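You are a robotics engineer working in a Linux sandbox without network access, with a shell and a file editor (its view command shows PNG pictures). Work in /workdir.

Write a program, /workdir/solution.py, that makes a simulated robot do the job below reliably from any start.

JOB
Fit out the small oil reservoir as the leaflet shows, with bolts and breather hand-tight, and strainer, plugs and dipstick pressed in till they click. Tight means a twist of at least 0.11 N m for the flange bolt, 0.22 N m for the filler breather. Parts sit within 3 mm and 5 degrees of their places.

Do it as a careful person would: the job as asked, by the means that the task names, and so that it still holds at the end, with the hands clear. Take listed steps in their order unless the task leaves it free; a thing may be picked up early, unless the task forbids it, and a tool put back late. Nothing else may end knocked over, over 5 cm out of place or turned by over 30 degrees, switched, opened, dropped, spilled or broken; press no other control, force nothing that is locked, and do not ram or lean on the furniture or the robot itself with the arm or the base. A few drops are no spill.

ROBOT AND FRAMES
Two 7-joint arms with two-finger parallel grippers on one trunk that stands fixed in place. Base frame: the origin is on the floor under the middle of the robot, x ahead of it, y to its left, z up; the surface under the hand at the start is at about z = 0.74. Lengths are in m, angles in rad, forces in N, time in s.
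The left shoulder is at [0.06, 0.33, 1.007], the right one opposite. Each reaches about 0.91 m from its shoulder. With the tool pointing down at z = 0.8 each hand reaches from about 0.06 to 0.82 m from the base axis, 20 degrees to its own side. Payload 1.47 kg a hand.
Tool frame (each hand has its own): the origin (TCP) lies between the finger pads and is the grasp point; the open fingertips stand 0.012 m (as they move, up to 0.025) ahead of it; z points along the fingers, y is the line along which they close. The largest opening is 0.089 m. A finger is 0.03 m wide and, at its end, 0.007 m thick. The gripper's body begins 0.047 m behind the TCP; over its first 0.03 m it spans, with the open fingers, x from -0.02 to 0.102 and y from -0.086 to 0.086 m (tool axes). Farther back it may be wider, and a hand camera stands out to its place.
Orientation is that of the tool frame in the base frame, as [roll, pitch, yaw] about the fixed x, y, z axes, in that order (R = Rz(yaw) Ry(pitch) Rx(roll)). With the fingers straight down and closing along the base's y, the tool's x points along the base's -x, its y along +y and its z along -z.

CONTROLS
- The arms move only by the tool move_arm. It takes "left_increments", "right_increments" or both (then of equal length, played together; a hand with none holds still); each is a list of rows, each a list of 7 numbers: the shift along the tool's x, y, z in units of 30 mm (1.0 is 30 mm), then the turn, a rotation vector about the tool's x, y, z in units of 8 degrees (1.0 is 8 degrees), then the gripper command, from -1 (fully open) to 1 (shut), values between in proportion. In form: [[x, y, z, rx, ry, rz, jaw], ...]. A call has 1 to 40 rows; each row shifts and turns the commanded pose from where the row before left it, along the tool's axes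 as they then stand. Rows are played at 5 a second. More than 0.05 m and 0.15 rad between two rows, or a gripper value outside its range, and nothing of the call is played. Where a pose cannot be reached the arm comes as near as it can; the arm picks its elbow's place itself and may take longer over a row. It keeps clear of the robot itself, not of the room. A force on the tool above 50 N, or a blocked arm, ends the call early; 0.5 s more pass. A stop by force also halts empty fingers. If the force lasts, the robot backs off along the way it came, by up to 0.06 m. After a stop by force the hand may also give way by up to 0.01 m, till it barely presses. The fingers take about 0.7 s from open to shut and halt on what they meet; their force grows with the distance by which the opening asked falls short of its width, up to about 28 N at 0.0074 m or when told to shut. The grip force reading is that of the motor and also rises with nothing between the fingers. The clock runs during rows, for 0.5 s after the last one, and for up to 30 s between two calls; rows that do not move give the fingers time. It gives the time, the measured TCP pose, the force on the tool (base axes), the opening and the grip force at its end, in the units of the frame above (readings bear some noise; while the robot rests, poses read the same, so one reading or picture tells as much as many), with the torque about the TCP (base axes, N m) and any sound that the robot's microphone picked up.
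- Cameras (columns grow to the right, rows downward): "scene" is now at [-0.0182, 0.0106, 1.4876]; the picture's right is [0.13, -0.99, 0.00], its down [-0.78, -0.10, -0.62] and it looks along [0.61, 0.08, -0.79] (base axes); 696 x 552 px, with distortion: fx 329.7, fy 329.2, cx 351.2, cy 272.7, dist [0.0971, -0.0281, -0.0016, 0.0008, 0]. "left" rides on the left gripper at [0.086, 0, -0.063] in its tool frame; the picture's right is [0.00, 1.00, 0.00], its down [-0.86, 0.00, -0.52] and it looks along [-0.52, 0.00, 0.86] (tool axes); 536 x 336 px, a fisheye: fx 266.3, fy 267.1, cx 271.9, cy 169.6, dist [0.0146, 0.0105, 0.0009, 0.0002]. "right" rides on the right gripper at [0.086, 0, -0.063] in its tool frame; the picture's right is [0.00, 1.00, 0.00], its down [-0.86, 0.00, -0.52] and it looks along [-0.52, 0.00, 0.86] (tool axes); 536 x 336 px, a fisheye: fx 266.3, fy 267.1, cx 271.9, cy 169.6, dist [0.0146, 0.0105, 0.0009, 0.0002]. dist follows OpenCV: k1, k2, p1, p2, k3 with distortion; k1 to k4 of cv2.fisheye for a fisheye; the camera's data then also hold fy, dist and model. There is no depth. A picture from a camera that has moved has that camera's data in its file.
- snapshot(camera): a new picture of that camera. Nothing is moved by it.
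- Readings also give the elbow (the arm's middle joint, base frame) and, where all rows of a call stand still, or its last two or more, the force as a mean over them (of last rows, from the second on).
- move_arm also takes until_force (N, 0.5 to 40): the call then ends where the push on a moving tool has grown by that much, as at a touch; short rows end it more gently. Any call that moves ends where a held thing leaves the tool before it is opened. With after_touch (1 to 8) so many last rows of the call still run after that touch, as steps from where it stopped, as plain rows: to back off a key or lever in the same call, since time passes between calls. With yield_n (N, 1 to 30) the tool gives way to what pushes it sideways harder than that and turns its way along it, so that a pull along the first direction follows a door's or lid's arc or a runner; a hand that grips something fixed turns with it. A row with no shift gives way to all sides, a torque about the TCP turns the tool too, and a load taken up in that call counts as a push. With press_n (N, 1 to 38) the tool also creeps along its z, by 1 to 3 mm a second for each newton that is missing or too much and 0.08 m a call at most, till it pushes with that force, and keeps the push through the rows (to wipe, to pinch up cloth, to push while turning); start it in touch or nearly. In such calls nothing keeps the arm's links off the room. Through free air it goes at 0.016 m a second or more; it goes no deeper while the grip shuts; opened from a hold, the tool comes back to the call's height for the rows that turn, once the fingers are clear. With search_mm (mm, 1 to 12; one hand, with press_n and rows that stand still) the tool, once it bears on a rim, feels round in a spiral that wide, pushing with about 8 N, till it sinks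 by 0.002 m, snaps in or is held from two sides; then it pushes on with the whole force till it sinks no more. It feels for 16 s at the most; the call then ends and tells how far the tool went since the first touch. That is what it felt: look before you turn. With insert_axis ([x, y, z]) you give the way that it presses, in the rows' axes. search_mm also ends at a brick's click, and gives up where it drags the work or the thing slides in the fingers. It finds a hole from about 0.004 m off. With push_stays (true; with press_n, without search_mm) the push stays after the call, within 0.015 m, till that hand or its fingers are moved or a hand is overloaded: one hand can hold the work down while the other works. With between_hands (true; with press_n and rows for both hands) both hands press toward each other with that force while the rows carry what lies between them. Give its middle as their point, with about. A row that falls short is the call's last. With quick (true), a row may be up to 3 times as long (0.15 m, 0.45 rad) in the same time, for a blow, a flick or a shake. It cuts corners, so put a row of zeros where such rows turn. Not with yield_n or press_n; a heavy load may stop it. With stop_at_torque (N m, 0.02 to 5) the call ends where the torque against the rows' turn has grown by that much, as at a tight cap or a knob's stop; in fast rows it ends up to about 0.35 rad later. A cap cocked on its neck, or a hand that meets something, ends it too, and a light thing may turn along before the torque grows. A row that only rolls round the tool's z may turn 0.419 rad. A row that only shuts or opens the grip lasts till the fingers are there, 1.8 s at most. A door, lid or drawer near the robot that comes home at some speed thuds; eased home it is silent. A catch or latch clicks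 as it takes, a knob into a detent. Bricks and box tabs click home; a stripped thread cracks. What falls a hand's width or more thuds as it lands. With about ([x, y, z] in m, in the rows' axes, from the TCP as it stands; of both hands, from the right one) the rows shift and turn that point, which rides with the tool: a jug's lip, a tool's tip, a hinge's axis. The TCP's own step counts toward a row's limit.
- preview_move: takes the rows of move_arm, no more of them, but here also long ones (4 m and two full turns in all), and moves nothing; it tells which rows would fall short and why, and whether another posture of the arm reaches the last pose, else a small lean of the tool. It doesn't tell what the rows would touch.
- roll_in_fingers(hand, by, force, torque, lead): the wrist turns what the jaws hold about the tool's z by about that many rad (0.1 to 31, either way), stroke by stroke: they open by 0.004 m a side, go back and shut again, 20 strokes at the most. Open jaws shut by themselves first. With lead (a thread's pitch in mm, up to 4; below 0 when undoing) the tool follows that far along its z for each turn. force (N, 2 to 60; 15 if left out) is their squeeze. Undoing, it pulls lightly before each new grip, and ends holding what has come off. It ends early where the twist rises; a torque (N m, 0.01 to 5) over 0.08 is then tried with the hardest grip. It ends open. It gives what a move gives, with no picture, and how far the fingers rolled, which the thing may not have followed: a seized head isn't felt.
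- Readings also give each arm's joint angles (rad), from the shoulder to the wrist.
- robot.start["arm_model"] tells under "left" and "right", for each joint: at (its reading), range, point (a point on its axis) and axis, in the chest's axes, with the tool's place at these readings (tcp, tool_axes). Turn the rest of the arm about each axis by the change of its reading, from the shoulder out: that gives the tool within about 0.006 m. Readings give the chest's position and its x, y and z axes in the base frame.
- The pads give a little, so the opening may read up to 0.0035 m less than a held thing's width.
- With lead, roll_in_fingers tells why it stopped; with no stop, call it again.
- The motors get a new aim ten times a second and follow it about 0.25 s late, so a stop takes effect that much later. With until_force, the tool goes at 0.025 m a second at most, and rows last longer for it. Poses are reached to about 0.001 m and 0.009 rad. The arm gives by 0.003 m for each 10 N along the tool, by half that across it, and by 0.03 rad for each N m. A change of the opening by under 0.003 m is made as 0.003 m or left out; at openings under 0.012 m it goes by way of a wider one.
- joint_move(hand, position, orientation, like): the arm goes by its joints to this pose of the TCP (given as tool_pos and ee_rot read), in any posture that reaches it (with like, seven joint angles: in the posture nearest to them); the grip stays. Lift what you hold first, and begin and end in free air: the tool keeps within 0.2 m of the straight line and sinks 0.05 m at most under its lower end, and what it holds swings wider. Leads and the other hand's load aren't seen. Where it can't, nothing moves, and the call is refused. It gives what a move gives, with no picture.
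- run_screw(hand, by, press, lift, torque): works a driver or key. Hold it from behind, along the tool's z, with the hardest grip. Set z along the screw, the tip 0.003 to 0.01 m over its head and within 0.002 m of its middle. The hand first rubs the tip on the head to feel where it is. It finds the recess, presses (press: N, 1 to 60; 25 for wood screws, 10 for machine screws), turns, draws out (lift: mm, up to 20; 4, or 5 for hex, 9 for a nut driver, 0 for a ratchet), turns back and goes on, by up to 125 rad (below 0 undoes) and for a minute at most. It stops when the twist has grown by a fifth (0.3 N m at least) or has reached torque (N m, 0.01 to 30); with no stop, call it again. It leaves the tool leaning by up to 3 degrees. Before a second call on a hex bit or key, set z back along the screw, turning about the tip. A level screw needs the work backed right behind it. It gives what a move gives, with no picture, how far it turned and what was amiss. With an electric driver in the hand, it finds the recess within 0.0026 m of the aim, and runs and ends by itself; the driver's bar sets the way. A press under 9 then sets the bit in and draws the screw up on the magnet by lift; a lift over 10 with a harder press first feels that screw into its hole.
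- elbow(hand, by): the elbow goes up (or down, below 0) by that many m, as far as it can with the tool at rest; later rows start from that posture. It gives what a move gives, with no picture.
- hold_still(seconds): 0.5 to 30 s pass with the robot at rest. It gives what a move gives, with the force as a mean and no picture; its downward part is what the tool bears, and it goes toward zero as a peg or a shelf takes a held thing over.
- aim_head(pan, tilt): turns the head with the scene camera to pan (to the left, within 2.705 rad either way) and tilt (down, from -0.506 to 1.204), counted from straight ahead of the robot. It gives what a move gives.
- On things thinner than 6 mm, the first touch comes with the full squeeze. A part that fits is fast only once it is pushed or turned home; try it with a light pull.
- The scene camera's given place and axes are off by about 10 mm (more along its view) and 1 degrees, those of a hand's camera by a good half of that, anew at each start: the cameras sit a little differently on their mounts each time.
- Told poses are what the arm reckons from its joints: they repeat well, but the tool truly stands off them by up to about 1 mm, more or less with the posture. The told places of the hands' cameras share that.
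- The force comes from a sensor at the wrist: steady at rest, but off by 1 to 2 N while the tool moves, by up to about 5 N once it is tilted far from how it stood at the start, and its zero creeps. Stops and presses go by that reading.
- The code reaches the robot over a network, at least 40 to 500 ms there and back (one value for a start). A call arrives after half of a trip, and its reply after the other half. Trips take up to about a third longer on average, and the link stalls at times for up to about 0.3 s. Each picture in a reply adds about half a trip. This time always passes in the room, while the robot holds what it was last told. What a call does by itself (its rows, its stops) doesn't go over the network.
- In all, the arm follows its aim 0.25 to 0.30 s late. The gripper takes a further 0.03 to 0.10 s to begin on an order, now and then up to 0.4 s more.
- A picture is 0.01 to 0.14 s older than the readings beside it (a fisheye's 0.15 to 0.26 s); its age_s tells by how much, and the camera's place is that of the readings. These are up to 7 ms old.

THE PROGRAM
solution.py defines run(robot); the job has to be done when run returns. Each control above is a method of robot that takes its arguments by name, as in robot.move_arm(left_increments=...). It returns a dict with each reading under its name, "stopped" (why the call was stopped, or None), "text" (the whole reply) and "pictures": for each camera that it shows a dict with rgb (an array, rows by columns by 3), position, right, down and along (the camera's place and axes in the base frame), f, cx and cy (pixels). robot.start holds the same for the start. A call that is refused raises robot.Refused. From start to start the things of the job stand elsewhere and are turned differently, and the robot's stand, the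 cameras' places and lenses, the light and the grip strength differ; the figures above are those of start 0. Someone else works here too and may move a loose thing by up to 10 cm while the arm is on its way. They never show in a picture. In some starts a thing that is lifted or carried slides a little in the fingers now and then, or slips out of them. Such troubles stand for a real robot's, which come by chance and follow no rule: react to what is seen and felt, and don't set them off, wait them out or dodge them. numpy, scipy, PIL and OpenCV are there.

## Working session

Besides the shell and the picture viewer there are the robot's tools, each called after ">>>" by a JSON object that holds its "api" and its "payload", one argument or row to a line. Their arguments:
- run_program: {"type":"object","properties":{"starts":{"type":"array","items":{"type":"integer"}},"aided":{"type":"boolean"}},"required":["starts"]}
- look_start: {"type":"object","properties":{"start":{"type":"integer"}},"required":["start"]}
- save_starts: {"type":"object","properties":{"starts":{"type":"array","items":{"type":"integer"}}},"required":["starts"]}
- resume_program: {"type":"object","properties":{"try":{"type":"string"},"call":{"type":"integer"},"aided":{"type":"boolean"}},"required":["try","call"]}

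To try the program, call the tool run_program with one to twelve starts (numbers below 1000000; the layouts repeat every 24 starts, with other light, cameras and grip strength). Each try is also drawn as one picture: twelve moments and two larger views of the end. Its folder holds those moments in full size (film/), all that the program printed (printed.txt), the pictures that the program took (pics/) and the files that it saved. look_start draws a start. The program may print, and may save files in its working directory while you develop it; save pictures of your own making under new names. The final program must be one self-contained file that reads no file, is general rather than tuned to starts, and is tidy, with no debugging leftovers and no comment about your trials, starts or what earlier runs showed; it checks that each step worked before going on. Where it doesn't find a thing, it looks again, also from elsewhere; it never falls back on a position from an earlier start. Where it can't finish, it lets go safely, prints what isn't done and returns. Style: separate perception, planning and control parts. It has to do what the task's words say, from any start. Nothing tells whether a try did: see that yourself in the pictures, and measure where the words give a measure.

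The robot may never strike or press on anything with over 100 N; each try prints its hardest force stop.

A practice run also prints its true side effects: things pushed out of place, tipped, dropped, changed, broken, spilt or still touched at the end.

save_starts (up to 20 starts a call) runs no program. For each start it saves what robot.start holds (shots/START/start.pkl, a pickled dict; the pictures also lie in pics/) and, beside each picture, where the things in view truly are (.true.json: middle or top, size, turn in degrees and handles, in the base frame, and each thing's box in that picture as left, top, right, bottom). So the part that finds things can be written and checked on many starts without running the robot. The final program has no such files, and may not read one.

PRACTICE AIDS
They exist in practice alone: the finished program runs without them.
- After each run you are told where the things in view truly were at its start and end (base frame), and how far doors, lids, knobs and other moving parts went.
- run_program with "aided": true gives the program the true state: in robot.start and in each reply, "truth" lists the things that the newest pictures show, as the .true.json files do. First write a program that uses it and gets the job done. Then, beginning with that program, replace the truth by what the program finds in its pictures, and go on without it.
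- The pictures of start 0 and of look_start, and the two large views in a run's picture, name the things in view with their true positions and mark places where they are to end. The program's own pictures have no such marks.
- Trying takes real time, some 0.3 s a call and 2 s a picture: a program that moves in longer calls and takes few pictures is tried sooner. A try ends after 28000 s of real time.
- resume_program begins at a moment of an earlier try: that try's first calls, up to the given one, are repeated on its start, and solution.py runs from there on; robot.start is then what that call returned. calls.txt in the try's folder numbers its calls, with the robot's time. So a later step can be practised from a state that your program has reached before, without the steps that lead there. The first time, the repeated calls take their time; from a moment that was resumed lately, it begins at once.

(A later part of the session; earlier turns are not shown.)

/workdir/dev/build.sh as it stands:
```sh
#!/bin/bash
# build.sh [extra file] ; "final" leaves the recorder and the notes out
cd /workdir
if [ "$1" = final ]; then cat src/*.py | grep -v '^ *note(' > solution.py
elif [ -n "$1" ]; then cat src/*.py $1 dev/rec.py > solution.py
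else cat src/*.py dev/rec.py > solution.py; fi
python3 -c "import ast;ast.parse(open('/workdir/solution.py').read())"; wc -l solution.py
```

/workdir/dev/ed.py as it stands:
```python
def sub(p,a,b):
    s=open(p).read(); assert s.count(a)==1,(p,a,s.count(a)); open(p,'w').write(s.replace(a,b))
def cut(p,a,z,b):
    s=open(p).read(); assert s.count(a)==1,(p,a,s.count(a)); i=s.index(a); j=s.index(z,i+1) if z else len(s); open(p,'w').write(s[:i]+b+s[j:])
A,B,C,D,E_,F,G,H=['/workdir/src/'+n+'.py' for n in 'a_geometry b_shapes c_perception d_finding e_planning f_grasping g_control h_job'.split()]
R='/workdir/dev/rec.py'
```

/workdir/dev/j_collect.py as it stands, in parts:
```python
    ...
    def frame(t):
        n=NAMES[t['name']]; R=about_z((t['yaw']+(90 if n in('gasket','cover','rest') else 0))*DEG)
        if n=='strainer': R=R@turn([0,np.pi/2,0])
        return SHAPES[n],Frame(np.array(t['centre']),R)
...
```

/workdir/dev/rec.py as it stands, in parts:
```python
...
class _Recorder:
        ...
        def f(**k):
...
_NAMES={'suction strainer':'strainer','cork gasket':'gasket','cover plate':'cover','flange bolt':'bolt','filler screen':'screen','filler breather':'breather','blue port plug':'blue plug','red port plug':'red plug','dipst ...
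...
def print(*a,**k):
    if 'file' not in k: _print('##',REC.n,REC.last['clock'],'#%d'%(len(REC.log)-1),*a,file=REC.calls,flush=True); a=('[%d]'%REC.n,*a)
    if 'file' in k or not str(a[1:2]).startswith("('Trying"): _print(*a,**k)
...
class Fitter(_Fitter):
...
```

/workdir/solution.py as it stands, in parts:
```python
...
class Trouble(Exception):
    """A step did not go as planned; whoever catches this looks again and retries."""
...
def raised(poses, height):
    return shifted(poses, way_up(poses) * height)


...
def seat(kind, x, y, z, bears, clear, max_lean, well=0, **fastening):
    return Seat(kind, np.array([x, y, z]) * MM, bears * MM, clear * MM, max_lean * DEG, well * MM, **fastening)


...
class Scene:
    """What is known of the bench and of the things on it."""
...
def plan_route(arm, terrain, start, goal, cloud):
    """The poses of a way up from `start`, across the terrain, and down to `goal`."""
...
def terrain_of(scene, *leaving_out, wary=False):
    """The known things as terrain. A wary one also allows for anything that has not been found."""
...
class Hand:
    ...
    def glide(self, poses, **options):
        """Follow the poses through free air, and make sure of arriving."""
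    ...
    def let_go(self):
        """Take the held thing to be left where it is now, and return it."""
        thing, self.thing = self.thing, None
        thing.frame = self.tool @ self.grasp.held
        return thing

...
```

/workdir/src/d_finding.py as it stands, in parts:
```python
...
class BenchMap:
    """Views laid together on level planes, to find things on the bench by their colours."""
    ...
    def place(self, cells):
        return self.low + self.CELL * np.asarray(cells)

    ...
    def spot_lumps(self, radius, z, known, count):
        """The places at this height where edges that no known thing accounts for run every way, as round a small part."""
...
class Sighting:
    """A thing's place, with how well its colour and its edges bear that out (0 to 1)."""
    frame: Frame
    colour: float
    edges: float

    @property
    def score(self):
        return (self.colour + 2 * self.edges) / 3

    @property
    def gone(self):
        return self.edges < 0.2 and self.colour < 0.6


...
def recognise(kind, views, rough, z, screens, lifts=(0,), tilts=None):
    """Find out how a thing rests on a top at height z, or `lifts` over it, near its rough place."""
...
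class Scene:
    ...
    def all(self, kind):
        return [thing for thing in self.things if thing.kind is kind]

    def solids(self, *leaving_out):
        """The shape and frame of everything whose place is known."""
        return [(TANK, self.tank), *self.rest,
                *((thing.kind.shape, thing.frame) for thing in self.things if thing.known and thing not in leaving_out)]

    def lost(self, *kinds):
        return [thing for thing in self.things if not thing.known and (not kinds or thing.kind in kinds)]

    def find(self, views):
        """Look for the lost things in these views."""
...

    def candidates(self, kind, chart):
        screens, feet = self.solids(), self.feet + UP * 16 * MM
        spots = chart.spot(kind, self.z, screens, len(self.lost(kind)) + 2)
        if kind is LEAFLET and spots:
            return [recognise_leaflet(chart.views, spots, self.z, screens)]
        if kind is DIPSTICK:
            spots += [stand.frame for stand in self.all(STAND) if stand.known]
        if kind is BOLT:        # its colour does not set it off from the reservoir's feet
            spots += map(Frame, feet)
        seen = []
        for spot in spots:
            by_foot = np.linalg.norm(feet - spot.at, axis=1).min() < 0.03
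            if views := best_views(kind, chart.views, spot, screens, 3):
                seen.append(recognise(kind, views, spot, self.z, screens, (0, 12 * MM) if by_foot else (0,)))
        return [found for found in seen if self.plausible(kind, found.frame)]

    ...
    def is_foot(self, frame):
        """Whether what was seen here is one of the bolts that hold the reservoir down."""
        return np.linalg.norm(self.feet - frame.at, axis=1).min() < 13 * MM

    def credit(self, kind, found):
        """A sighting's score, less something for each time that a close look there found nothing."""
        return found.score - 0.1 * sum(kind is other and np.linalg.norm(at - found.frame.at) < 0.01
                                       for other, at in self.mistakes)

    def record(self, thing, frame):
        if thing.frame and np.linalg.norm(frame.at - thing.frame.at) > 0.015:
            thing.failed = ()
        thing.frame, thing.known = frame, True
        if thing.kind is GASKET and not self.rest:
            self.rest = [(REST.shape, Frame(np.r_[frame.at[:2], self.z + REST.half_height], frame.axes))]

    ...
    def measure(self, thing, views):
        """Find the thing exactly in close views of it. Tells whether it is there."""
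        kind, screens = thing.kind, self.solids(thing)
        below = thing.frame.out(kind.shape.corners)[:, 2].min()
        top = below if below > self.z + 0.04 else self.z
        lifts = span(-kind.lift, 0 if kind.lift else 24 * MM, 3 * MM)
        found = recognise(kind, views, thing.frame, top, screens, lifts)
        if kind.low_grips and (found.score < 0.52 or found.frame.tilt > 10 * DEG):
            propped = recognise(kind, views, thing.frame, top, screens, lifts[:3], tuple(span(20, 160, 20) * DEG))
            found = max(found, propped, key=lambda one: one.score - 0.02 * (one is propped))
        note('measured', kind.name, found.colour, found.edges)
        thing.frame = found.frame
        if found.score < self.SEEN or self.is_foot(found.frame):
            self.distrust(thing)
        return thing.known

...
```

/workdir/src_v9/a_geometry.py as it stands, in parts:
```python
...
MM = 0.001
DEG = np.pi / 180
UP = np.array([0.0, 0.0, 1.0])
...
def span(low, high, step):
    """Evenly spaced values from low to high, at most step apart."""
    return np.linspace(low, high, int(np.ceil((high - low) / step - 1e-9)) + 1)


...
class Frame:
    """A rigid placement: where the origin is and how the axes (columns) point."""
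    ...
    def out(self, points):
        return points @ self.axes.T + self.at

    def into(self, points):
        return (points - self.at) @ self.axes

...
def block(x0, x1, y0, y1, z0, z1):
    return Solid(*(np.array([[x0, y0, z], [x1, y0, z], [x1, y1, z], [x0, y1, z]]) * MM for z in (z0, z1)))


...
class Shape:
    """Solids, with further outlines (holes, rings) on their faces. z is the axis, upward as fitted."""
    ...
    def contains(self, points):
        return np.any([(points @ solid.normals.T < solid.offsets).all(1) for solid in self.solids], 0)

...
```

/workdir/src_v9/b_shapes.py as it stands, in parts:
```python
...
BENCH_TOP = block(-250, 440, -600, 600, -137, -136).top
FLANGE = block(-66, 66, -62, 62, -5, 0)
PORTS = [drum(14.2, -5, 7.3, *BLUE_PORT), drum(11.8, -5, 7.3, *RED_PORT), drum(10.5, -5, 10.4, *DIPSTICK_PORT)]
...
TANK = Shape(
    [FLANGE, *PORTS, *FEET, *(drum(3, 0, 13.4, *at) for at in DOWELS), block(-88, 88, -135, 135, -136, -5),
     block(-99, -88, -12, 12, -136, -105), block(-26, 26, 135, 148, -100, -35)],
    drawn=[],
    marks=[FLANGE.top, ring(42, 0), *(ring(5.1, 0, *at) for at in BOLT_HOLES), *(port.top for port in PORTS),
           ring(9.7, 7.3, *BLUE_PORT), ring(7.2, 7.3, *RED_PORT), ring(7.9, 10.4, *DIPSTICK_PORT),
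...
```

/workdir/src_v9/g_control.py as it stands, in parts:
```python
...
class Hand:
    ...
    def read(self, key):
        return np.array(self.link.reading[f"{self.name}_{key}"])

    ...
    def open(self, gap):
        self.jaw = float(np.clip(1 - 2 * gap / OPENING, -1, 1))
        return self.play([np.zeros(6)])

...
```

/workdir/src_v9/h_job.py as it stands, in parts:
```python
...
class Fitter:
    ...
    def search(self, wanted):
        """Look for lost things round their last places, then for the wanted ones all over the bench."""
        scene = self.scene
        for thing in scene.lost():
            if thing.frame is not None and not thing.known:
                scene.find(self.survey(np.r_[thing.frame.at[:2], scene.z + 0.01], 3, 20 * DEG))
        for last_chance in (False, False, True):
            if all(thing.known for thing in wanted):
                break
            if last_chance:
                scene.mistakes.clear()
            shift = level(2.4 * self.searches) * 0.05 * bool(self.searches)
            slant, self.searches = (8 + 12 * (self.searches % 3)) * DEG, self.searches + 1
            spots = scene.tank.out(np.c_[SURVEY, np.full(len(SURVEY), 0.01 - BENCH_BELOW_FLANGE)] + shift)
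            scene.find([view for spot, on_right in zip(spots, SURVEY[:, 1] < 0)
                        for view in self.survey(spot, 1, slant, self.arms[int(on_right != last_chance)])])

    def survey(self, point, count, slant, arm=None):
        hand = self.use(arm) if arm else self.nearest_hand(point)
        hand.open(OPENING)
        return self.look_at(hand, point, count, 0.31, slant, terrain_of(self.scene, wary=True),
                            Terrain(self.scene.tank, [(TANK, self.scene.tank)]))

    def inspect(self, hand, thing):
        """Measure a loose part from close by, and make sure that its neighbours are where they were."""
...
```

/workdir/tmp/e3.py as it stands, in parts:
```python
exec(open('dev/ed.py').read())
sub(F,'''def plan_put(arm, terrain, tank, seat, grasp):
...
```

```bash
cd /workdir && ls runs | tail -30; ls runs/035_start330; grep -n -i "force\b\|stopp" runs/035_start330/calls.txt | grep -v until_force | head; head -c 1500 runs/035_start330/calls.txt; cat runs/035_start330/printed.txt; ls dev
```

```text
031_start322
031_start323
033_start316
034_start313
034_start318
034_start319
034_start320
035_start324
035_start325
035_start326
035_start327
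035_start328
035_start329
035_start330
035_start331
035_start332
035_start333
035_start334
035_start335
036_start330
036_start331
037_start331
038_start331
039_start330
040_start331
041_start331
043_start330
044_start326
044_start327
044_start329
calls.txt
film
film.png
pics
printed.txt
solution.py
1 3.5 s joint_move
2 7.1 s joint_move
3 8.2 s aim_head
4 8.3 s snapshot
5 12.7 s move_arm
6 13.9 s move_arm
7 14.0 s snapshot
8 22.2 s move_arm
9 22.4 s snapshot
10 30.3 s move_arm
11 30.4 s snapshot
12 34.6 s move_arm
13 34.7 s snapshot
14 37.2 s move_arm
15 42.9 s move_arm
16 44.7 s move_arm
17 45.7 s move_arm
18 48.0 s move_arm
19 49.2 s move_arm
20 50.4 s move_arm
21 54.8 s move_arm
22 55.7 s joint_move
23 60.0 s move_arm
24 61.0 s move_arm
25 61.1 s snapshot
26 70.3 s move_arm
27 70.4 s snapshot
28 77.5 s move_arm
29 77.6 s snapshot
30 81.6 s move_arm
31 81.7 s snapshot
32 84.4 s move_arm
33 89.6 s move_arm
34 90.9 s move_arm
35 93.2 s move_arm
36 94.5 s move_arm
37 95.6 s move_arm
38 100.1 s move_arm
39 100.9 s joint_move
40 102.3 s move_arm
41 106.4 s move_arm
42 107.7 s move_arm
43 107.8 s snapshot
44 108.7 s move_arm
45 111.6 s move_arm
46 111.7 s snapshot
47 112.5 s move_arm
48 115.0 s move_arm
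49 115.1 s snapshot
50 116.0 s move_arm
51 118.7 s move_arm
52 118.8 s snapshot
53 120.1 s move_arm
54 124.2 s move_arm
55 125.1 s joint_move
56 126.5 s move_arm
57 130.4 s move_arm
58 131.5 s move_arm
59 131.6 s snapshot
60 132.4 s move_arm
61 135.3 s move_arm
62 135.4 s snapshot
63 136.3 s move_arm
64 138.8 s move_arm
65 138.9 s snapshot
66 139.8 s move_arm
67 142.3 s move_arm
68 142.4 s snapshot
69 173.4 s move_arm
70 177.3 s move_arm
71 178.4 s joint_move
72 179.2 s move_arm
73 182.3 s move_arm
74 184.1 s move_arm
75 184.2 s snapshot
76 188.1 s move_arm
77 188.2 s snapshoTrying again: something has moved round the bolt.
Trying again: no way to take the bolt was found.
Trying again: the bolt is not where it was.
Trying again: no way to take the bolt was found.
Trying again: no way to take the bolt was found.
Trying again: no way to take the bolt was found.
Trying again: the fingers did not shut on the bolt as they should.
Trying again: the fingers did not shut on the bolt as they should.
Trying again: no way to take the bolt was found.
Trying again: the bolt is not where it was.
Trying again: no way to take the bolt was found.
Trying again: something has moved round the bolt.
Trying again: no way to take the bolt was found.
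Trying again: the fingers did not shut on the bolt as they should.
Trying again: no way to take the bolt was found.
Trying again: no way to take the bolt was found.
Trying again: the bolt has slipped out of the fingers.
Trying again: no way to take the bolt was found.
Trying again: the fingers did not shut on the bolt as they should.
Trying again: no way to take the bolt was found.
Trying again: the bolt is not where it was.
Trying again: the bolt is not where it was.
Trying again: no way to take the bolt was found.
Trying again: the bolt is not where it was.
Trying again: no way to take the bolt was found.
Trying again: no way to take the bolt was found.
Trying again: no way to take the bolt was found.
Giving up: too many tries have failed.
Not fitted: bolt, screen, breather, blue plug, red plug, dipstick.
base.py
build.sh
e1.py
e2.py
e3.py
e4.py
e5.py
e6.py
e7.py
ed.py
flips.py
j_body.py
j_collect.py
j_drop.py
j_hand.py
j_push.py
j_rake.py
j_see.py
j_settle.py
j_state.py
lazy.py
lib.py
lint.py
m1.py
m2.py
m3.py
m4.py
m5.py
m6.py
m7.py
met.py
mk43.py
mk47.py
mk50.py
mont.py
pv.py
rec.py
show.py
slides.py
slips.py
sum43.py
t1.py
t10.py
t11.py
t12.py
t13.py
t14.py
t15.py
t16.py
t17.py
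t18.py
t19.py
t2.py
t20.py
t21.py
t22.py
t23.py
t24.py
t25.py
t26.py
t27.py
t28.py
t29.py
t3.py
t30.py
t31.py
t32.py
t33.py
t34.py
t4.py
t40.py
t41.py
t42.py
t43.py
t44.py
t45.py
t45b.py
t46.py
t47.py
t48.py
t49.py
t5.py
t50.py
t51.py
t52.py
t53.py
t54.py
t55.py
t56.py
t57.py
t58.py
t6.py
t60.py
t61.py
t62.py
t63.py
t64.py
t7.py
t8.py
t9.py
tr.sh
```

```bash
cd /workdir && cat dev/tr.sh dev/rec.py; ls runs/036_start330 runs/039_start330; for d in 036 039; do grep -n -i "stop\|force" runs/${d}_start330/trace.txt 2>/dev/null | cut -c1-260 | tail -15; done
```

```text
#!/bin/bash
# tr.sh RUNDIRSUFFIX from to [width]
awk -v a=$2 -v b=$3 '{n=($1=="##")?$2:$1} n>=a && n<=b' $(ls -d /workdir/runs/*_start$1 | tail -1)/trace.txt | sed -e 's/move_ //; s/, /,/g' | cut -c1-${4:-210}


# ---------------------------------------------------------------- development recorder
import pickle as _pickle, time as _time
CAP=2400
class _Enough(BaseException): pass
class _Recorder:
    def __init__(s,robot):
        s._r=robot; s.start=robot.start; s.Refused=robot.Refused; s.log=[]; s.last=robot.start; s.n=0; s.calls=open('trace.txt','w'); s.tag=''; s.truth=[]
    def held(s,r,h):
        if not r.get('truth') or r[h+'_finger_gap']>.06: return ''
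        F=Frame(np.array(r[h+'_tool_pos']),Rotation.from_euler('xyz',r[h+'_ee_rot']).as_matrix())
        T=[t for t in r['truth'] if _NAMES.get(t['name'])==s.part]
        if not T: return ''
        t=min(T,key=lambda t:np.linalg.norm(t['centre']-F.at))
        return 'PART %s %s %s tilt %s'%(s.part,t['centre'],np.round(F.into(np.array(t['centre']))*1e3,1).tolist(),t.get('tilt'))
    part=''
    def __getattr__(s,name):
        def f(**k):
            s.n+=1
            try: r=getattr(s._r,name)(**k)
            except s.Refused as e:
                print(s.n,name,'REFUSED',e,file=s.calls,flush=True); raise
            if name=='snapshot':
                c=k['camera']; s.log.append(dict(pic={**r['pictures'][c],'rgb':cv2.imencode('.png',r['pictures'][c]['rgb'])[1]},cam=c,tag=s.tag,truth=r.get('truth'),state={a:b for a,b in s.last.items() if a not in('pictures','truth','arm_model','text')},n=s.n))
                print(s.n,'snapshot',c,'#%d'%(len(s.log)-1),s.tag,file=s.calls,flush=True)
            else:
                s.last=r
                if r['clock']>CAP: raise _Enough()
                h=k.get('hand') or ('left' if 'left_increments' in k else 'right')
                o={a:(round(b,3) if isinstance(b,float) else b) for a,b in k.items() if 'increments' not in a and a not in('hand','like','position','orientation','insert_axis')}
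                x={a:str(b)[:70 if a=='stopped' else 160] for a,b in r.items() if b is not None and not a.startswith(('stopped in','left_','right_','chest','head','pictures','truth','text','clock','stops so')) and 'joints allow' not in a}
                print(s.n,r['clock'],name[:5],h[0],len(k.get(h+'_increments',[])),o or '',r[h+'_tool_pos'],r[h+'_ee_rot'],'F',r[h+'_wrist_force'],'T',r[h+'_torque'],'g',r[h+'_finger_gap'],'q',np.round(r[h+'_joint angles'],1).tolist(),x or '',s.held(r,h),file=s.calls,flush=True)
            return r
        return f
_NAMES={'suction strainer':'strainer','cork gasket':'gasket','cover plate':'cover','flange bolt':'bolt','filler screen':'screen','filler breather':'breather','blue port plug':'blue plug','red port plug':'red plug','dipstick':'dipstick','dipstick stand':'dipstick stand','bolt holder':'holder'}
def note(*a,truth=None):
    out=[x if isinstance(x,(str,bool)) else np.round(np.array(x,float),3 if np.ndim(x)==0 else 2 if np.abs(x).max()<1 else 1).tolist() for x in a]
    if truth and REC.log and REC.log[-1]['truth']:
        T=[t for t in REC.log[-1]['truth'] if _NAMES.get(t['name'])==truth[0].name]
        if T:
            t=min(T,key=lambda t:np.linalg.norm(t['centre']-truth[1].at)); out+=['err',np.round((truth[1].at-t['centre'])*1e3,1).tolist(),'tilt %.0f/%d'%(truth[1].tilt/DEG,t['tilt'])]
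    print('##',REC.n,REC.last['clock'],'#%d'%(len(REC.log)-1),*out,file=REC.calls,flush=True)
_print=print
def print(*a,**k):
    if 'file' not in k: _print('##',REC.n,REC.last['clock'],'#%d'%(len(REC.log)-1),*a,file=REC.calls,flush=True); a=('[%d]'%REC.n,*a)
    if 'file' in k or not str(a[1:2]).startswith("('Trying"): _print(*a,**k)
_Fitter=Fitter
class Fitter(_Fitter):
    def __init__(s,r): global FIT; FIT=s; super().__init__(r)
    def pick(s,hand,thing,move,views):
        REC.part=thing.kind.name; super().pick(hand,thing,move,views); g=hand.grasp; REC.tag='gripped'; hand.look(); REC.log[-1]['held']=(g.kind.name,g.held.at,g.held.axes); REC.tag=''
        note('gripped',g.held.at*1e3,g.lean/DEG)
    def check_grasp(s,hand):
        g=hand.grasp
        try: return super().check_grasp(hand)
        finally: REC.log[-1]['held']=(g.kind.name,g.held.at,g.held.axes)
_look=Hand.look
def _look2(s):
    v=_look(s); REC.log[-1].update(mount=s.mount,bench_tint=s.bench_tint,tank=s.tank and (s.tank.at,s.tank.yaw),things=[(t.kind.name,t.frame.at,t.frame.axes,t.known) for t in FIT.scene.things if t.frame is not None]); return v
Hand.look=_look2
_run=run
def run(robot):
    global REC
    REC=_Recorder(robot); t=_time.process_time()
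    try: _run(REC)
    except _Enough: print('CUT OFF')
    finally:
        _pickle.dump(REC.log,open('log.pkl','wb')); print('cpu',round(_time.process_time()-t),'pictures',len(REC.log))
runs/036_start330:
calls.txt
film
film.png
log.pkl
pics
printed.txt
solution.py
trace.txt

runs/039_start330:
calls.txt
film
film.png
log.pkl
printed.txt
solution.py
trace.txt
641:528 1176.7 move_ r 40 {'stop_at_torque': 0.22} [0.4697, -0.0105, 0.9399] [-3.142, 0.004, 0.983] F [1.1, 3.2, -0.6] T [0.06, -0.16, -0.28] g 0.046 q [0.3, 0.2, 0.4, 1.9, -0.1, 1.1, -0.3] {'stopped': 'stopped in row 27 (right hand): the torque grew by the am
651:535 1187.3 move_ r 3 {'until_force': 6} [0.5693, -0.3447, 0.8252] [-3.138, 0.003, 0.318] F [0.2, 0.9, -0.6] T [-0.14, 0.01, 0.01] g 0.0889 q [-0.1, 0.3, 0.1, 2.1, -0.0, 0.8, -0.3]  
661:543 1205.6 move_ r 21 {'until_force': 4} [0.5732, -0.3441, 0.7774] [-3.138, -0.002, 0.007] F [-0.1, 0.6, -0.3] T [-0.1, -0.03, 0.0] g 0.0398 q [-0.0, 0.4, 0.0, 2.1, -0.0, 0.6, -0.0]  PART red plug [0.573, -0.344, 0.752] [-0.3, -0.0, 25.4] tilt 0
671:552 1218.1 move_ r 3 {'until_force': 6} [0.4255, -0.1136, 0.9343] [3.14, 0.003, 0.525] F [0.0, 0.8, -0.5] T [-0.12, -0.02, 0.01] g 0.0199 q [0.2, -0.1, 0.3, 2.3, 0.0, 1.0, -0.0]  PART red plug [0.425, -0.114, 0.908] [-0.6, 0.1, 26.3] tilt 0
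678:557 1223.2 move_ r 7 {'until_force': 3} [0.4264, -0.1138, 0.9201] [3.136, -0.002, 0.526] F [0.5, 1.2, -0.9] T [-0.1, 0.02, 0.0] g 0.0199 q [0.2, -0.1, 0.3, 2.3, 0.0, 0.9, -0.0] {'stopped': 'stopped in row 6 (right hand): the force on the tool changed by as
689:566 1240.8 move_ r 3 {'until_force': 6} [0.5307, -0.4518, 0.8247] [-3.141, -0.003, -0.258] F [0.1, 0.8, -0.3] T [-0.13, -0.01, 0.01] g 0.0889 q [-0.2, 0.3, -0.1, 2.2, 0.0, 0.7, -0.0]  
699:574 1259.4 move_ r 21 {'until_force': 4} [0.5331, -0.454, 0.7774] [-3.14, 0.002, -0.265] F [-0.1, 1.0, -0.4] T [-0.15, -0.04, 0.01] g 0.0445 q [-0.2, 0.4, -0.1, 2.2, 0.1, 0.6, -0.0]  PART blue plug [0.533, -0.453, 0.752] [-0.3, -0.9, 25.4] tilt 0
707:581 1270.0 move_ r 3 {'until_force': 6} [0.5131, -0.1147, 0.9334] [3.138, 0.003, 0.522] F [-0.3, 0.9, -0.3] T [-0.15, -0.08, 0.01] g 0.025 q [0.2, 0.1, 0.2, 2.0, -0.0, 1.0, -0.0]  PART blue plug [0.513, -0.115, 0.908] [-0.2, 0.1, 25.4] tilt 1
712:584 1272.9 move_ r 7 {'until_force': 3} [0.5141, -0.1142, 0.9211] [-3.138, 0.0, 0.522] F [-0.3, 0.8, -0.7] T [-0.11, -0.07, 0.0] g 0.025 q [0.2, 0.2, 0.2, 2.0, -0.0, 1.0, -0.1] {'stopped': 'stopped in row 5 (right hand): the force on the tool changed by as
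722:592 1287.2 move_ r 3 {'until_force': 6} [0.4746, -0.2486, 0.9248] [3.142, 0.004, 0.196] F [-0.6, 0.5, -0.1] T [-0.09, -0.13, 0.01] g 0.0889 q [0.1, -0.1, 0.1, 2.3, 0.0, 1.0, -0.0]  
732:600 1304.0 move_ r 21 {'until_force': 4} [0.4782, -0.2485, 0.8754] [-3.14, 0.0, 0.263] F [0.1, 0.8, -0.4] T [-0.12, -0.02, 0.01] g 0.0445 q [0.1, -0.0, 0.1, 2.3, 0.0, 0.8, -0.1]  PART dipstick [0.478, -0.248, 0.808] [-0.1, -0.4, 67.4] tilt 0
740:607 1315.9 move_ r 3 {'until_force': 6} [0.471, 0.0939, 1.0224] [-3.141, 0.004, 0.789] F [-0.3, 0.7, -1.0] T [-0.11, -0.09, 0.01] g 0.0238 q [0.5, 0.4, 0.4, 1.3, -0.2, 1.4, 0.1]  PART dipstick [0.47, 0.094, 0.954] [-0.4, -0.7, 68.4] tilt 0
746:611 1325.3 move_ r 36 {'until_force': 3} [0.4716, 0.0949, 0.9314] [3.141, 0.002, 0.789] F [-0.4, 0.7, -0.8] T [-0.12, -0.1, 0.01] g 0.0238 q [0.5, 0.5, 0.4, 1.6, -0.2, 1.2, 0.1] {'stopped': 'stopped in row 32 (right hand): the force on the tool changed by 
757:618 1339.1 move_ r 36 {'until_force': 3} [0.4722, 0.096, 0.9336] [-3.141, -0.021, 0.78] F [-0.6, 0.5, 0.1] T [-0.13, -0.07, 0.0] g 0.0238 q [0.5, 0.5, 0.4, 1.6, -0.2, 1.1, 0.1] {'stopped': 'stopped in row 32 (right hand): the force on the tool changed by a
761:620 1342.5 move_ r 3 {'press_n': 8, 'search_mm': 4} [0.471, 0.0945, 0.9233] [-3.141, -0.019, 0.78] F [-0.9, 0.1, 0.7] T [-0.15, -0.08, 0.01] g 0.0238 q [0.5, 0.5, 0.4, 1.6, -0.2, 1.1, 0.1] {'stopped': 'stopped in row 3 (right hand): it sank and bears again
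1:## 0 3481.7 #-1 {'stopped': 'stopped in row 1 (left hand): the force on the tool passed its limit at 110 N (the readings are from after the stop); the commanded pose is now the measured one', 'clock': 3481.7, 'left_tool_pos': [0.3866, 0.1515, 0.7709], 'left_
```

```bash
cd /workdir && cut -c1-1500 runs/039_start330/trace.txt; cat runs/039_start330/printed.txt | cut -c1-1500; tail -3 runs/039_start330/calls.txt; cat dev/j_state.py
```

```text
## 0 3481.7 #-1 {'stopped': 'stopped in row 1 (left hand): the force on the tool passed its limit at 110 N (the readings are from after the stop); the commanded pose is now the measured one', 'clock': 3481.7, 'left_tool_pos': [0.3866, 0.1515, 0.7709], 'left_ee_rot': [-3.142, 0.401, 1.894], 'left_wrist_force': [-1.5, 0.8, 7.4], 'left_mean force': [-1.8, 9.79, 17.55], 'left_torque': [0.19, 0.5, 0.25], 'left_finger_gap': 0.016, 'left_finger_force': 27.8, 'left_joint angles': [-0.754, 0.164, 1.253, 2.726, 1.03, 0.143, 1.356], 'left_elbow': [0.1412, 0.3369, 1.2928], 'right_tool_pos': [0.2596, -0.5501, 1.0997], 'right_ee_rot': [3.14, -0.002, -0.841], 'right_wrist_force': [0.3, 1.6, -0.3], 'right_mean force': [-0.17, 1.57, -0.05], 'right_torque': [-0.31, -0.05, 0.05], 'right_finger_gap': 0.0889, 'right_finger_force': 0.0, 'right_joint angles': [-0.827, -0.606, -0.003, 2.203, -0.003, 1.543, 0.01], 'right_elbow': [-0.0238, -0.2391, 1.278], "left joints allow a turn about the tool's z of": [6.109, -1.745], 'stops so far': '1, the hardest at 110 N', 'stopped in row 1 (left hand)': 'the force on the tool passed its limit at 110 N (the readings are from after the stop); the commanded pose is now the measured one'}
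## 0 3481.7 #-1 [('suction strainer', [0.47, -0.01, 0.832], 0), ('flange bolt', [0.489, -0.161, 0.751], 102)]
## 0 3481.7 #-1 cpu 0 pictures 0
[0] {'stopped': 'stopped in row 1 (left hand): the force on the tool passed its limit at 110 N (the readings are from after the stop); the commanded pose is now the measured one', 'clock': 3481.7, 'left_tool_pos': [0.3866, 0.1515, 0.7709], 'left_ee_rot': [-3.142, 0.401, 1.894], 'left_wrist_force': [-1.5, 0.8, 7.4], 'left_mean force': [-1.8, 9.79, 17.55], 'left_torque': [0.19, 0.5, 0.25], 'left_finger_gap': 0.016, 'left_finger_force': 27.8, 'left_joint angles': [-0.754, 0.164, 1.253, 2.726, 1.03, 0.143, 1.356], 'left_elbow': [0.1412, 0.3369, 1.2928], 'right_tool_pos': [0.2596, -0.5501, 1.0997], 'right_ee_rot': [3.14, -0.002, -0.841], 'right_wrist_force': [0.3, 1.6, -0.3], 'right_mean force': [-0.17, 1.57, -0.05], 'right_torque': [-0.31, -0.05, 0.05], 'right_finger_gap': 0.0889, 'right_finger_force': 0.0, 'right_joint angles': [-0.827, -0.606, -0.003, 2.203, -0.003, 1.543, 0.01], 'right_elbow': [-0.0238, -0.2391, 1.278], "left joints allow a turn about the tool's z of": [6.109, -1.745], 'stops so far': '1, the hardest at 110 N', 'stopped in row 1 (left hand)': 'the force on the tool passed its limit at 110 N (the readings are from after the stop); the commanded pose is now the measured one'}
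[0] [('suction strainer', [0.47, -0.01, 0.832], 0), ('flange bolt', [0.489, -0.161, 0.751], 102)]
[0] cpu 0 pictures 0
1511 3479.2 s move_arm
1512 3480.4 s move_arm
1513 3481.7 s move_arm

def run(robot):
    print(robot.start.get('stops so far'),robot.start.get('stopped'))
```

```bash
cd /workdir && cat > tmp/e.py <<'EOF'
exec(open('dev/ed.py').read())
sub(B,"""FLANGE = block(""","""TANK_TOP = block(-82, 82, -129, 129, -6, -5).top
FLANGE = block(""")
sub(D,'''    def candidates(self, kind, chart):''','''    def find_on_top(self, views, things):
        """Look for these lost parts on the reservoir's top, where only their edges set them off."""
        top = self.tank.out(TANK_TOP)
        chart, z = BenchMap(views, top), top[0, 2]
        for thing in things:
            kind, screens = thing.kind, self.solids()
            spots = chart.spot_lumps(kind.radius, z + 8 * MM + kind.radius, [(Shape(TANK.solids), self.tank), *screens], 6)
            seen = [recognise(kind, views, Frame(spot), z, screens, span(0, 11 * MM, 5.5 * MM)) for spot in spots]
            seen = [found for found in seen if found.clear and self.overlap(kind, found.frame, screens) < 0.15]
            if seen:
                self.record(thing, max(seen, key=lambda found: self.credit(kind, found)).frame)

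    @staticmethod
    def overlap(kind, frame, solids):
        """The share of a thing's surface that would lie inside these solids."""
        points = frame.out(kind.shape.surface) + UP * 2 * MM
        return np.any([shape.contains(place.into(points)) for shape, place in solids], 0).mean()

    def over_tank(self, frame):
        return (np.abs(self.tank.into(frame.at)) < TANK_TOP.max(0) + 0.03)[:2].all()

    def candidates(self, kind, chart):''')
sub(D,'''    @property
    def gone(self):''','''    @property
    def clear(self):
        """Whether it counts even among things of the same colour."""
        return self.edges > 0.38 and self.colour > 0.5

    @property
    def gone(self):''')
sub(D,'''        top = below if below > self.z + 0.04 else self.z
        lifts = span(-kind.lift, 0 if kind.lift else 24 * MM, 3 * MM)
''','''        on_tank = below > self.z + 0.04
        top = below - 6 * MM if on_tank else self.z
        lifts = span(-kind.lift, 0 if kind.lift else 12 * MM if on_tank else 24 * MM, 3 * MM)
''')
sub(D,'''        if found.score < self.SEEN or self.is_foot(found.frame):''','''        if found.score < self.SEEN or self.is_foot(found.frame) or on_tank and not found.clear:''')
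sub(H,'''        """Look for lost things round their last places, then for the wanted ones all over the bench."""
        scene = self.scene
        for thing in scene.lost():
            if thing.frame is not None and not thing.known:
                scene.find(self.survey(np.r_[thing.frame.at[:2], scene.z + 0.01], 3, 20 * DEG))
''','''        """Look for lost things round their last places, then for the wanted ones all over the bench."""
        scene = self.scene
        self.search_top([thing for thing in scene.lost() if thing.frame and scene.over_tank(thing.frame)])
        for thing in scene.lost():
            if thing.frame is not None and not thing.known:
                scene.find(self.survey(np.r_[thing.frame.at[:2], scene.z + 0.01], 3, 20 * DEG))
''')
sub(H,'''                        for view in self.survey(spot, 1, slant, self.arms[int(on_right != last_chance)])])
''','''                        for view in self.survey(spot, 1, slant, self.arms[int(on_right != last_chance)])])
            self.search_top([thing for thing in wanted if thing.frame and not thing.known], slant)

    def search_top(self, things, slant=20 * DEG):
        """Look for those of these things that are small on top of the reservoir."""
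        small = [thing for thing in things if thing.kind.low_grips]
        if small and (views := self.survey(self.scene.tank.at - UP * 0.05, 3, slant)):
            self.scene.find_on_top(views, small)
''')
EOF
python3 tmp/e.py && cat src/e_planning.py
```

```text
# ======================================================================================
# Planning
# ======================================================================================

APPROACH = 0.09     # how far the hands are drawn back before and after a handover
DETOUR = 2.0        # the cost of standing a part on the bench and taking it again
CHANCE = np.random.default_rng(0)

# Where things may stand that have not been found yet, in the reservoir's axes.
UNSEEN_PARTS = Shape([block(-400, 600, -800, 800, -136, -5)], step=1)
UNSEEN_LEAFLET = Shape([block(190, 600, -800, 800, -136, 135)], step=1)


class Arm:
    """One arm's kinematics, with the elbow kept up."""
    FREE = [0, 1, 3, 4, 5, 6]
    MAX_SWING = 165 * DEG       # of the heading, from straight away from the shoulder
    MIN_ROOM = 0.24             # between the wrist and the other arm's shoulder

    def __init__(self, name, start):
        model = start["arm_model"][name]
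        chest = Frame(np.array(start["chest position"]), np.array(start["chest axes"]).T)
        self.name, self.zero, self.limits = name, np.array(model["at"]), np.array(model["range"])
        self.points, self.axes = chest.out(np.array(model["point"])), unit(np.array(model["axis"]) @ chest.axes.T)
        self.tool = chest @ Frame(np.array(model["tcp"]), Rotation.from_matrix(np.array(model["tool_axes"]).T).as_matrix())
        self.shoulder, self.sense = self.points[0], np.sign(self.axes[0, 2])
        self.side = np.sign(self.shoulder[1])
        self.wrist = self.tool.into(self.points[5])
        self.length = np.linalg.norm(self.points[[0, 5]] - self.points[3], axis=1).sum()    # from shoulder to wrist

    def outward(self, points):
        return bearing(points[..., :3] - self.shoulder)

    def swing(self, poses):
        return wrap(poses[..., 3] - self.outward(poses))

    def distance(self, point):
        return np.linalg.norm((point[..., :3] - self.shoulder)[..., :2], axis=-1)

    def overreach(self, poses):
        """By how much the arm is too short for each pose; below 0, how much it has to spare."""
        x, y, z = ((self.shoulder - poses[:, None, :3]) @ tool_axes(poses))[:, 0].T
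        return np.hypot(np.hypot(x, y) - np.hypot(*self.wrist[:2]), z - self.wrist[2]) - self.length

    def forward(self, angles):
        """The TCP, the tool's axes, and each joint's point and axis, for rows of joint angles."""
        turns = turn(((angles - self.zero)[..., None] * self.axes).reshape(-1, 3)).reshape(-1, 7, 3, 3)
        axes, shift = np.tile(np.eye(3), (len(angles), 1, 1)), np.zeros((len(angles), 3))
        joint_points, joint_axes = [], []
        for i in range(7):
            joint_points.append(axes @ self.points[i] + shift)
            joint_axes.append(axes @ self.axes[i])
            axes = axes @ turns[:, i]
            shift = joint_points[-1] - axes @ self.points[i]
        return axes @ self.tool.at + shift, axes @ self.tool.axes, np.stack(joint_points, 1), np.stack(joint_axes, 1)

    def solve(self, poses):
        """Joint angles for these poses, and the strain of each (infinite where out of reach)."""
        wanted = tool_axes(poses)
        angles = np.tile([0, 0.3, 0, 1.8, 0, 1.1, 0], (len(poses), 1))
        angles[:, 0], angles[:, 6] = self.sense * self.outward(poses), -self.sense * self.swing(poses)
        low, high = self.limits.T + [[0.08], [-0.08]]
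        low[3], low[5] = 0.62, 0.2      # short of the stretched arm and the stretched wrist
        room = np.linalg.norm(backed(poses, -self.wrist[2])[:, :3] - self.shoulder * [1, -1, 1], axis=1)
        beyond = (room < self.MIN_ROOM) | (self.overreach(poses) > 0) | (np.abs(self.swing(poses)) > self.MAX_SWING)
        todo = np.flatnonzero(~beyond)
        for _ in range(18):
            if not len(todo):
                break
            at, axes, joint_points, joint_axes = self.forward(angles[todo])
            error = np.c_[poses[todo, :3] - at, 0.15 * np.cross(axes, wanted[todo], axis=1).sum(2)]
            off = np.linalg.norm(error, axis=1) > 0.5 * MM
            slopes = np.concatenate([np.cross(joint_axes, at[:, None] - joint_points), 0.3 * joint_axes], 2)
            slopes, todo = slopes[off][:, self.FREE], todo[off]
            step = np.linalg.solve(slopes @ slopes.transpose(0, 2, 1) + 1e-4 * np.eye(6), slopes @ error[off, :, None])[..., 0]
            angles[todo[:, None], self.FREE] += step * 0.5 / np.maximum(np.abs(step).max(1, keepdims=True), 0.5)
            angles = np.clip(angles, low, high)
        strain = (2 * np.maximum(1.0 - angles[:, 3], 0) + np.maximum(angles[:, 3] - 2.7, 0) + 6 * np.maximum(0.4 - room, 0)
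                  + 2 * np.maximum(0.45 - angles[:, 5], 0) + np.maximum(np.abs(angles[:, 6]) - 2.3, 0))
        strain[todo] = strain[beyond] = np.inf
        return angles, strain

    def forearm(self, angles):
        """Points on the underside of the wrist and forearm."""
        joints = self.forward(angles)[2]
        middles = joints[:, 5, None] + np.linspace(0, 1, 6)[:, None] * (joints[:, 3] - joints[:, 5])[:, None]
        ball = np.vstack([ring(60, -15, count=8), ring(35, -50, count=6), [[0, 0, -0.06]]])
        return (middles[:, :, None] + ball).reshape(len(angles), -1, 3)


class Terrain:
    """How high things stand over each spot, padded by each of MARGINS (sideways, upward, over the bench)."""
    CELL, CORNER, CELLS = 2.5 * MM, np.array([-0.05, -0.95]), (520, 760)
    TIGHT, SNUG, EASY, WIDE = range(4)
    MARGINS = np.array([(0, 0.8, -1), (5, 2, 1.5), (10, 4, 3), (17.5, 20, 25)]) * MM

    def __init__(self, tank, obstacles):
        self.tank, self.bench = tank, tank.at[2] - BENCH_BELOW_FLANGE
        tops = np.zeros(self.CELLS, np.float32)
        pieces = [frame.out(solid.corners) for shape, frame in obstacles for solid in shape.solids]
        for corners in sorted(pieces, key=lambda corners: corners[:, 2].max()):
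            cells = np.round((corners[:, :2] - self.CORNER) / self.CELL).astype(np.int32)
            cv2.fillConvexPoly(tops, cv2.convexHull(cells[:, ::-1].copy()), float(corners[:, 2].max()))
        self.layers = []
        for sideways, upward, over_bench in self.MARGINS:
            disc = cv2.getStructuringElement(cv2.MORPH_ELLIPSE, (2 * round(sideways / self.CELL) + 1,) * 2)
            self.layers.append(np.maximum(cv2.dilate(tops, disc) + upward, self.bench + over_bench))

    def inset(self, points):
        """How far these points are inside the bench's edge."""
        local = self.tank.into(points)
        return np.minimum(local - BENCH_TOP.min(0), BENCH_TOP.max(0) - local)[:, :2].min(1)

    def height(self, points, layer):
        i, j = (np.clip((points[..., k] - self.CORNER[k]) / self.CELL + 0.5, 0, self.CELLS[k] - 1).astype(np.int32)
                for k in (0, 1))
        return self.layers[layer][i, j]

    def room(self, points, layer):
        """The least height of each set of points over the terrain; below 0 they run into it."""
        return (points[..., 2] - self.height(points, layer)).min(-1)

    def rise_needed(self, poses, cloud):
        """How far each pose has to be raised for this cloud (tool axes) to travel freely."""
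        return np.maximum(-self.room(clouds_at(poses, cloud), self.WIDE), 0)


def clouds_at(poses, cloud):
    return (cloud.astype(np.float32) @ tool_axes(poses).astype(np.float32).transpose(0, 2, 1)
            + poses[:, None, :3].astype(np.float32))


def rate(arm, terrain, poses, cloud, rise=0.05, well=0):
    """The cost of coming down by `rise` to each pose; infinite if it is out of reach or runs into something."""
    costs = np.full(len(poses), np.inf)
    points = clouds_at(raised(poses, well), cloud)
    fits = np.flatnonzero(terrain.room(points, Terrain.TIGHT) >= 0)
    if len(fits):
        angles, strain = arm.solve(np.vstack([poses[fits], raised(poses[fits], rise)]))
        costs[fits] = (strain.reshape(2, -1).max(0) + 0.03 * np.abs(arm.swing(poses[fits]))
                       + 1.2 * (terrain.room(points[fits], Terrain.SNUG) < 0)
                       + 0.3 * (terrain.room(points[fits], Terrain.EASY) < 0))
        costs[fits[terrain.room(arm.forearm(angles[:len(fits)]), Terrain.EASY) < 0]] = np.inf
    return costs


def plan_route(arm, terrain, start, goal, cloud):
    """The poses of a way up from `start`, across the terrain, and down to `goal`."""
    across = plan_crossing(arm, terrain, start, goal, cloud)
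    up, down = (plan_climb(arm, terrain, pose, top[2], cloud) for pose, top in ((start, across[0]), (goal, across[-1])))
    if len(up) > 2 or len(down) > 2:
        across = plan_crossing(arm, terrain, up[-1], down[-1], cloud)
    return np.array([*up[:-1], across[0]]), across, np.array([across[-1], *down[-2::-1]])


def plan_climb(arm, terrain, pose, height, cloud):
    """Poses from this one up to this height: straight up if the arm reaches so far, else easing it step by step."""
    poses = [pose, shifted(pose, UP * (height - pose[2]))]
    if height - pose[2] < 0.01 or arm.overreach(poses[1][None])[0] < -6 * MM:
        return poses
    aside, tip = [0, -6 * MM, 6 * MM], [0, -4 * DEG, 4 * DEG]
    steps, poses = grid(aside, aside, [0.01], [0], tip, tip), [pose]
    while poses[-1][2] < height:
        tries = poses[-1] + steps
        poses.append(tries[np.argmin(rate(arm, terrain, tries, cloud, 0) + 0.02 * np.count_nonzero(steps, 1))])
    return poses


def plan_crossing(arm, terrain, start, goal, cloud):
    """The poses of a way from over `start` to over `goal` that clears the terrain.

    The start's heading is counted on from the bearing of the arm, so that it tells the way round.
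    """
    def with_swing(pose, swing):
        return np.r_[pose[:3], swing, pose[4:]]

    def drawn_in(pose, distance):
        nearer = pose.copy()
        nearer[:2] = (arm.shoulder + level(arm.outward(pose)) * min(distance, arm.distance(pose)))[:2]
        return nearer

    first, last = with_swing(start, start[3] - arm.outward(start)), with_swing(goal, arm.swing(goal))
    middle, plumb = (first + last) / 2, [1, 1, 1, 1, 0, 0]
    scatter = CHANCE.uniform(-1, 1, (24, 2, 6)) * [0.1, 0.1, 0, 40 * DEG, 40 * DEG, 0]
    detours = np.linspace(first, last, 4)[1:3] + scatter
    best = None
    for stops in ([], [drawn_in(middle, 0.55)], [drawn_in(middle * plumb, 0.5)], [first * plumb, last * plumb],
                  [drawn_in(first, arm.distance(first) - 0.12), drawn_in(last, arm.distance(last) - 0.12)], *detours):
        corners = [first, *stops, last]
        poses = np.vstack([np.linspace(a, b, 2 + int(np.linalg.norm((b - a) * [1, 1, 1, 0.13, 0.3, 0.3]) / 0.012))[:-1]
                           for a, b in zip(corners, corners[1:])] + [last])
        poses[:, 3] += arm.outward(poses)
        poses[:, 2] = upper_hull(ndimage.maximum_filter1d(poses[:, 2] + terrain.rise_needed(poses, cloud), 3))
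        misses = np.isinf(arm.solve(poses[1:-1:2])[1]).sum()
        if best is None or misses < best[0]:
            best = misses, poses
        if not misses:
            break
    return best[1]


def upper_hull(values):
    """The lowest arch that lies over all these values."""
    knots = [0]
    while knots[-1] < len(values) - 1:
        rest = np.arange(knots[-1] + 1, len(values))
        knots.append(rest[np.argmax((values[rest] - values[knots[-1]]) / (rest - knots[-1]))])
    return np.interp(np.arange(len(values)), knots, values[knots])


def plan_view(arm, terrain, now, target, distance, slant, earlier=(), sightlines=None):
    """A pose from which the hand's camera shows the target, from another side than `earlier` eyes."""
    swing, lean, scale, aside = grid(span(-160, 160, 20) * DEG, span(-15, 45, 15) * DEG,
                                     [1, 1.3, 1.7], np.array([0, -14, 14]) * DEG).T
    dip = CAMERA_DIP + aside
    local = CAMERA_AT + distance * scale[:, None] * np.c_[-np.sin(dip), 0 * dip, np.cos(dip)]
    poses = poses_holding(local, target, arm.outward(target) + swing, lean)
    eyes = poses[:, :3] + tool_axes(poses) @ CAMERA_AT
    towards = unit(eyes - target)
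    cost = (1.5 * np.abs(np.arccos(towards[:, 2]) - slant) + 1.5 * (scale - 1) + np.abs(aside) + 0.4 * np.abs(lean)
            + 0.1 * np.abs(arm.swing(poses) - arm.swing(now)) + 0.5 * np.linalg.norm(poses[:, :3] - now[:3], axis=1))
    for eye in earlier:
        cost += 3 * np.maximum(45 * DEG - np.arccos(np.clip(towards @ unit(eye - target), -1, 1)), 0)
    for toll, ways in ((4, towards), (0.8, towards * [-1, -1, 1])):     # what hides it, and what steel would mirror
        rays = target + span(0.02, 0.2, 0.01)[:, None] * ways[:, None]
        cost += toll * ((sightlines or terrain).room(rays, Terrain.SNUG) < 0)
    angles, strain = arm.solve(poses)
    for i in np.argsort(cost + strain):
        if np.isinf(strain[i]):
            break
        if (not terrain.rise_needed(poses[[i]], hand_cloud(89))[0]
                and terrain.room(arm.forearm(angles[[i]]), Terrain.WIDE)[0] > 0):
            return poses[i]
    return None
```

```bash
cd /workdir && sed -i 's/^CAP=2400/CAP=4500/' dev/rec.py && cat > dev/j_drop2.py <<'EOF'

_put=Fitter.put; _dropped=set()
def _put2(f,hand,move,seat):
    sc=f.scene; rng=np.random.default_rng(int(sc.tank.at[0]*1e6)+len(_dropped))
    if hand.thing in _dropped or seat.kind.name not in ('bolt','screen','red plug','blue plug'): return _put(f,hand,move,seat)
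    _dropped.add(hand.thing)
    up,across,down=plan_route(hand.arm,terrain_of(sc),hand.pose,raised(move.pose,seat.clear+.012),hand.cloud)
    over=np.flatnonzero((np.abs(sc.tank.into(across[:,:3])[:,:2])<[.07,.12]).all(1)); k=rng.choice(over)
    hand.glide(up); hand.glide(across[:k+1]); th=hand.let_go(); hand.open(.06)
    print('dropped',th.kind.name,np.round(sc.tank.into(th.frame.at)*1e3).tolist())
    raise Trouble('dropped')
Fitter.put=_put2
_fot=Scene.find_on_top
def _fot2(sc,views,things):
    _fot(sc,views,things)
    for th in things:
        T=[t for t in REC.log[-1]['truth'] if _NAMES.get(t['name'])==th.kind.name and t['centre'][2]>.86]
        print('top',th.kind.name,th.known and (np.round(sc.tank.into(th.frame.at)*1e3).tolist(),round(th.frame.tilt/DEG)),'true',[(np.round(sc.tank.into(np.array(t['centre']))*1e3).tolist(),t.get('tilt')) for t in T])
Scene.find_on_top=_fot2
EOF
dev/build.sh dev/j_drop2.py; sed -i "s/or not str(a\[1:2\]).startswith(\"('Trying\")/or True/" solution.py; grep -n "or True" solution.py
```

```text
2636 solution.py
2614:    if 'file' in k or True: _print(*a,**k)
```

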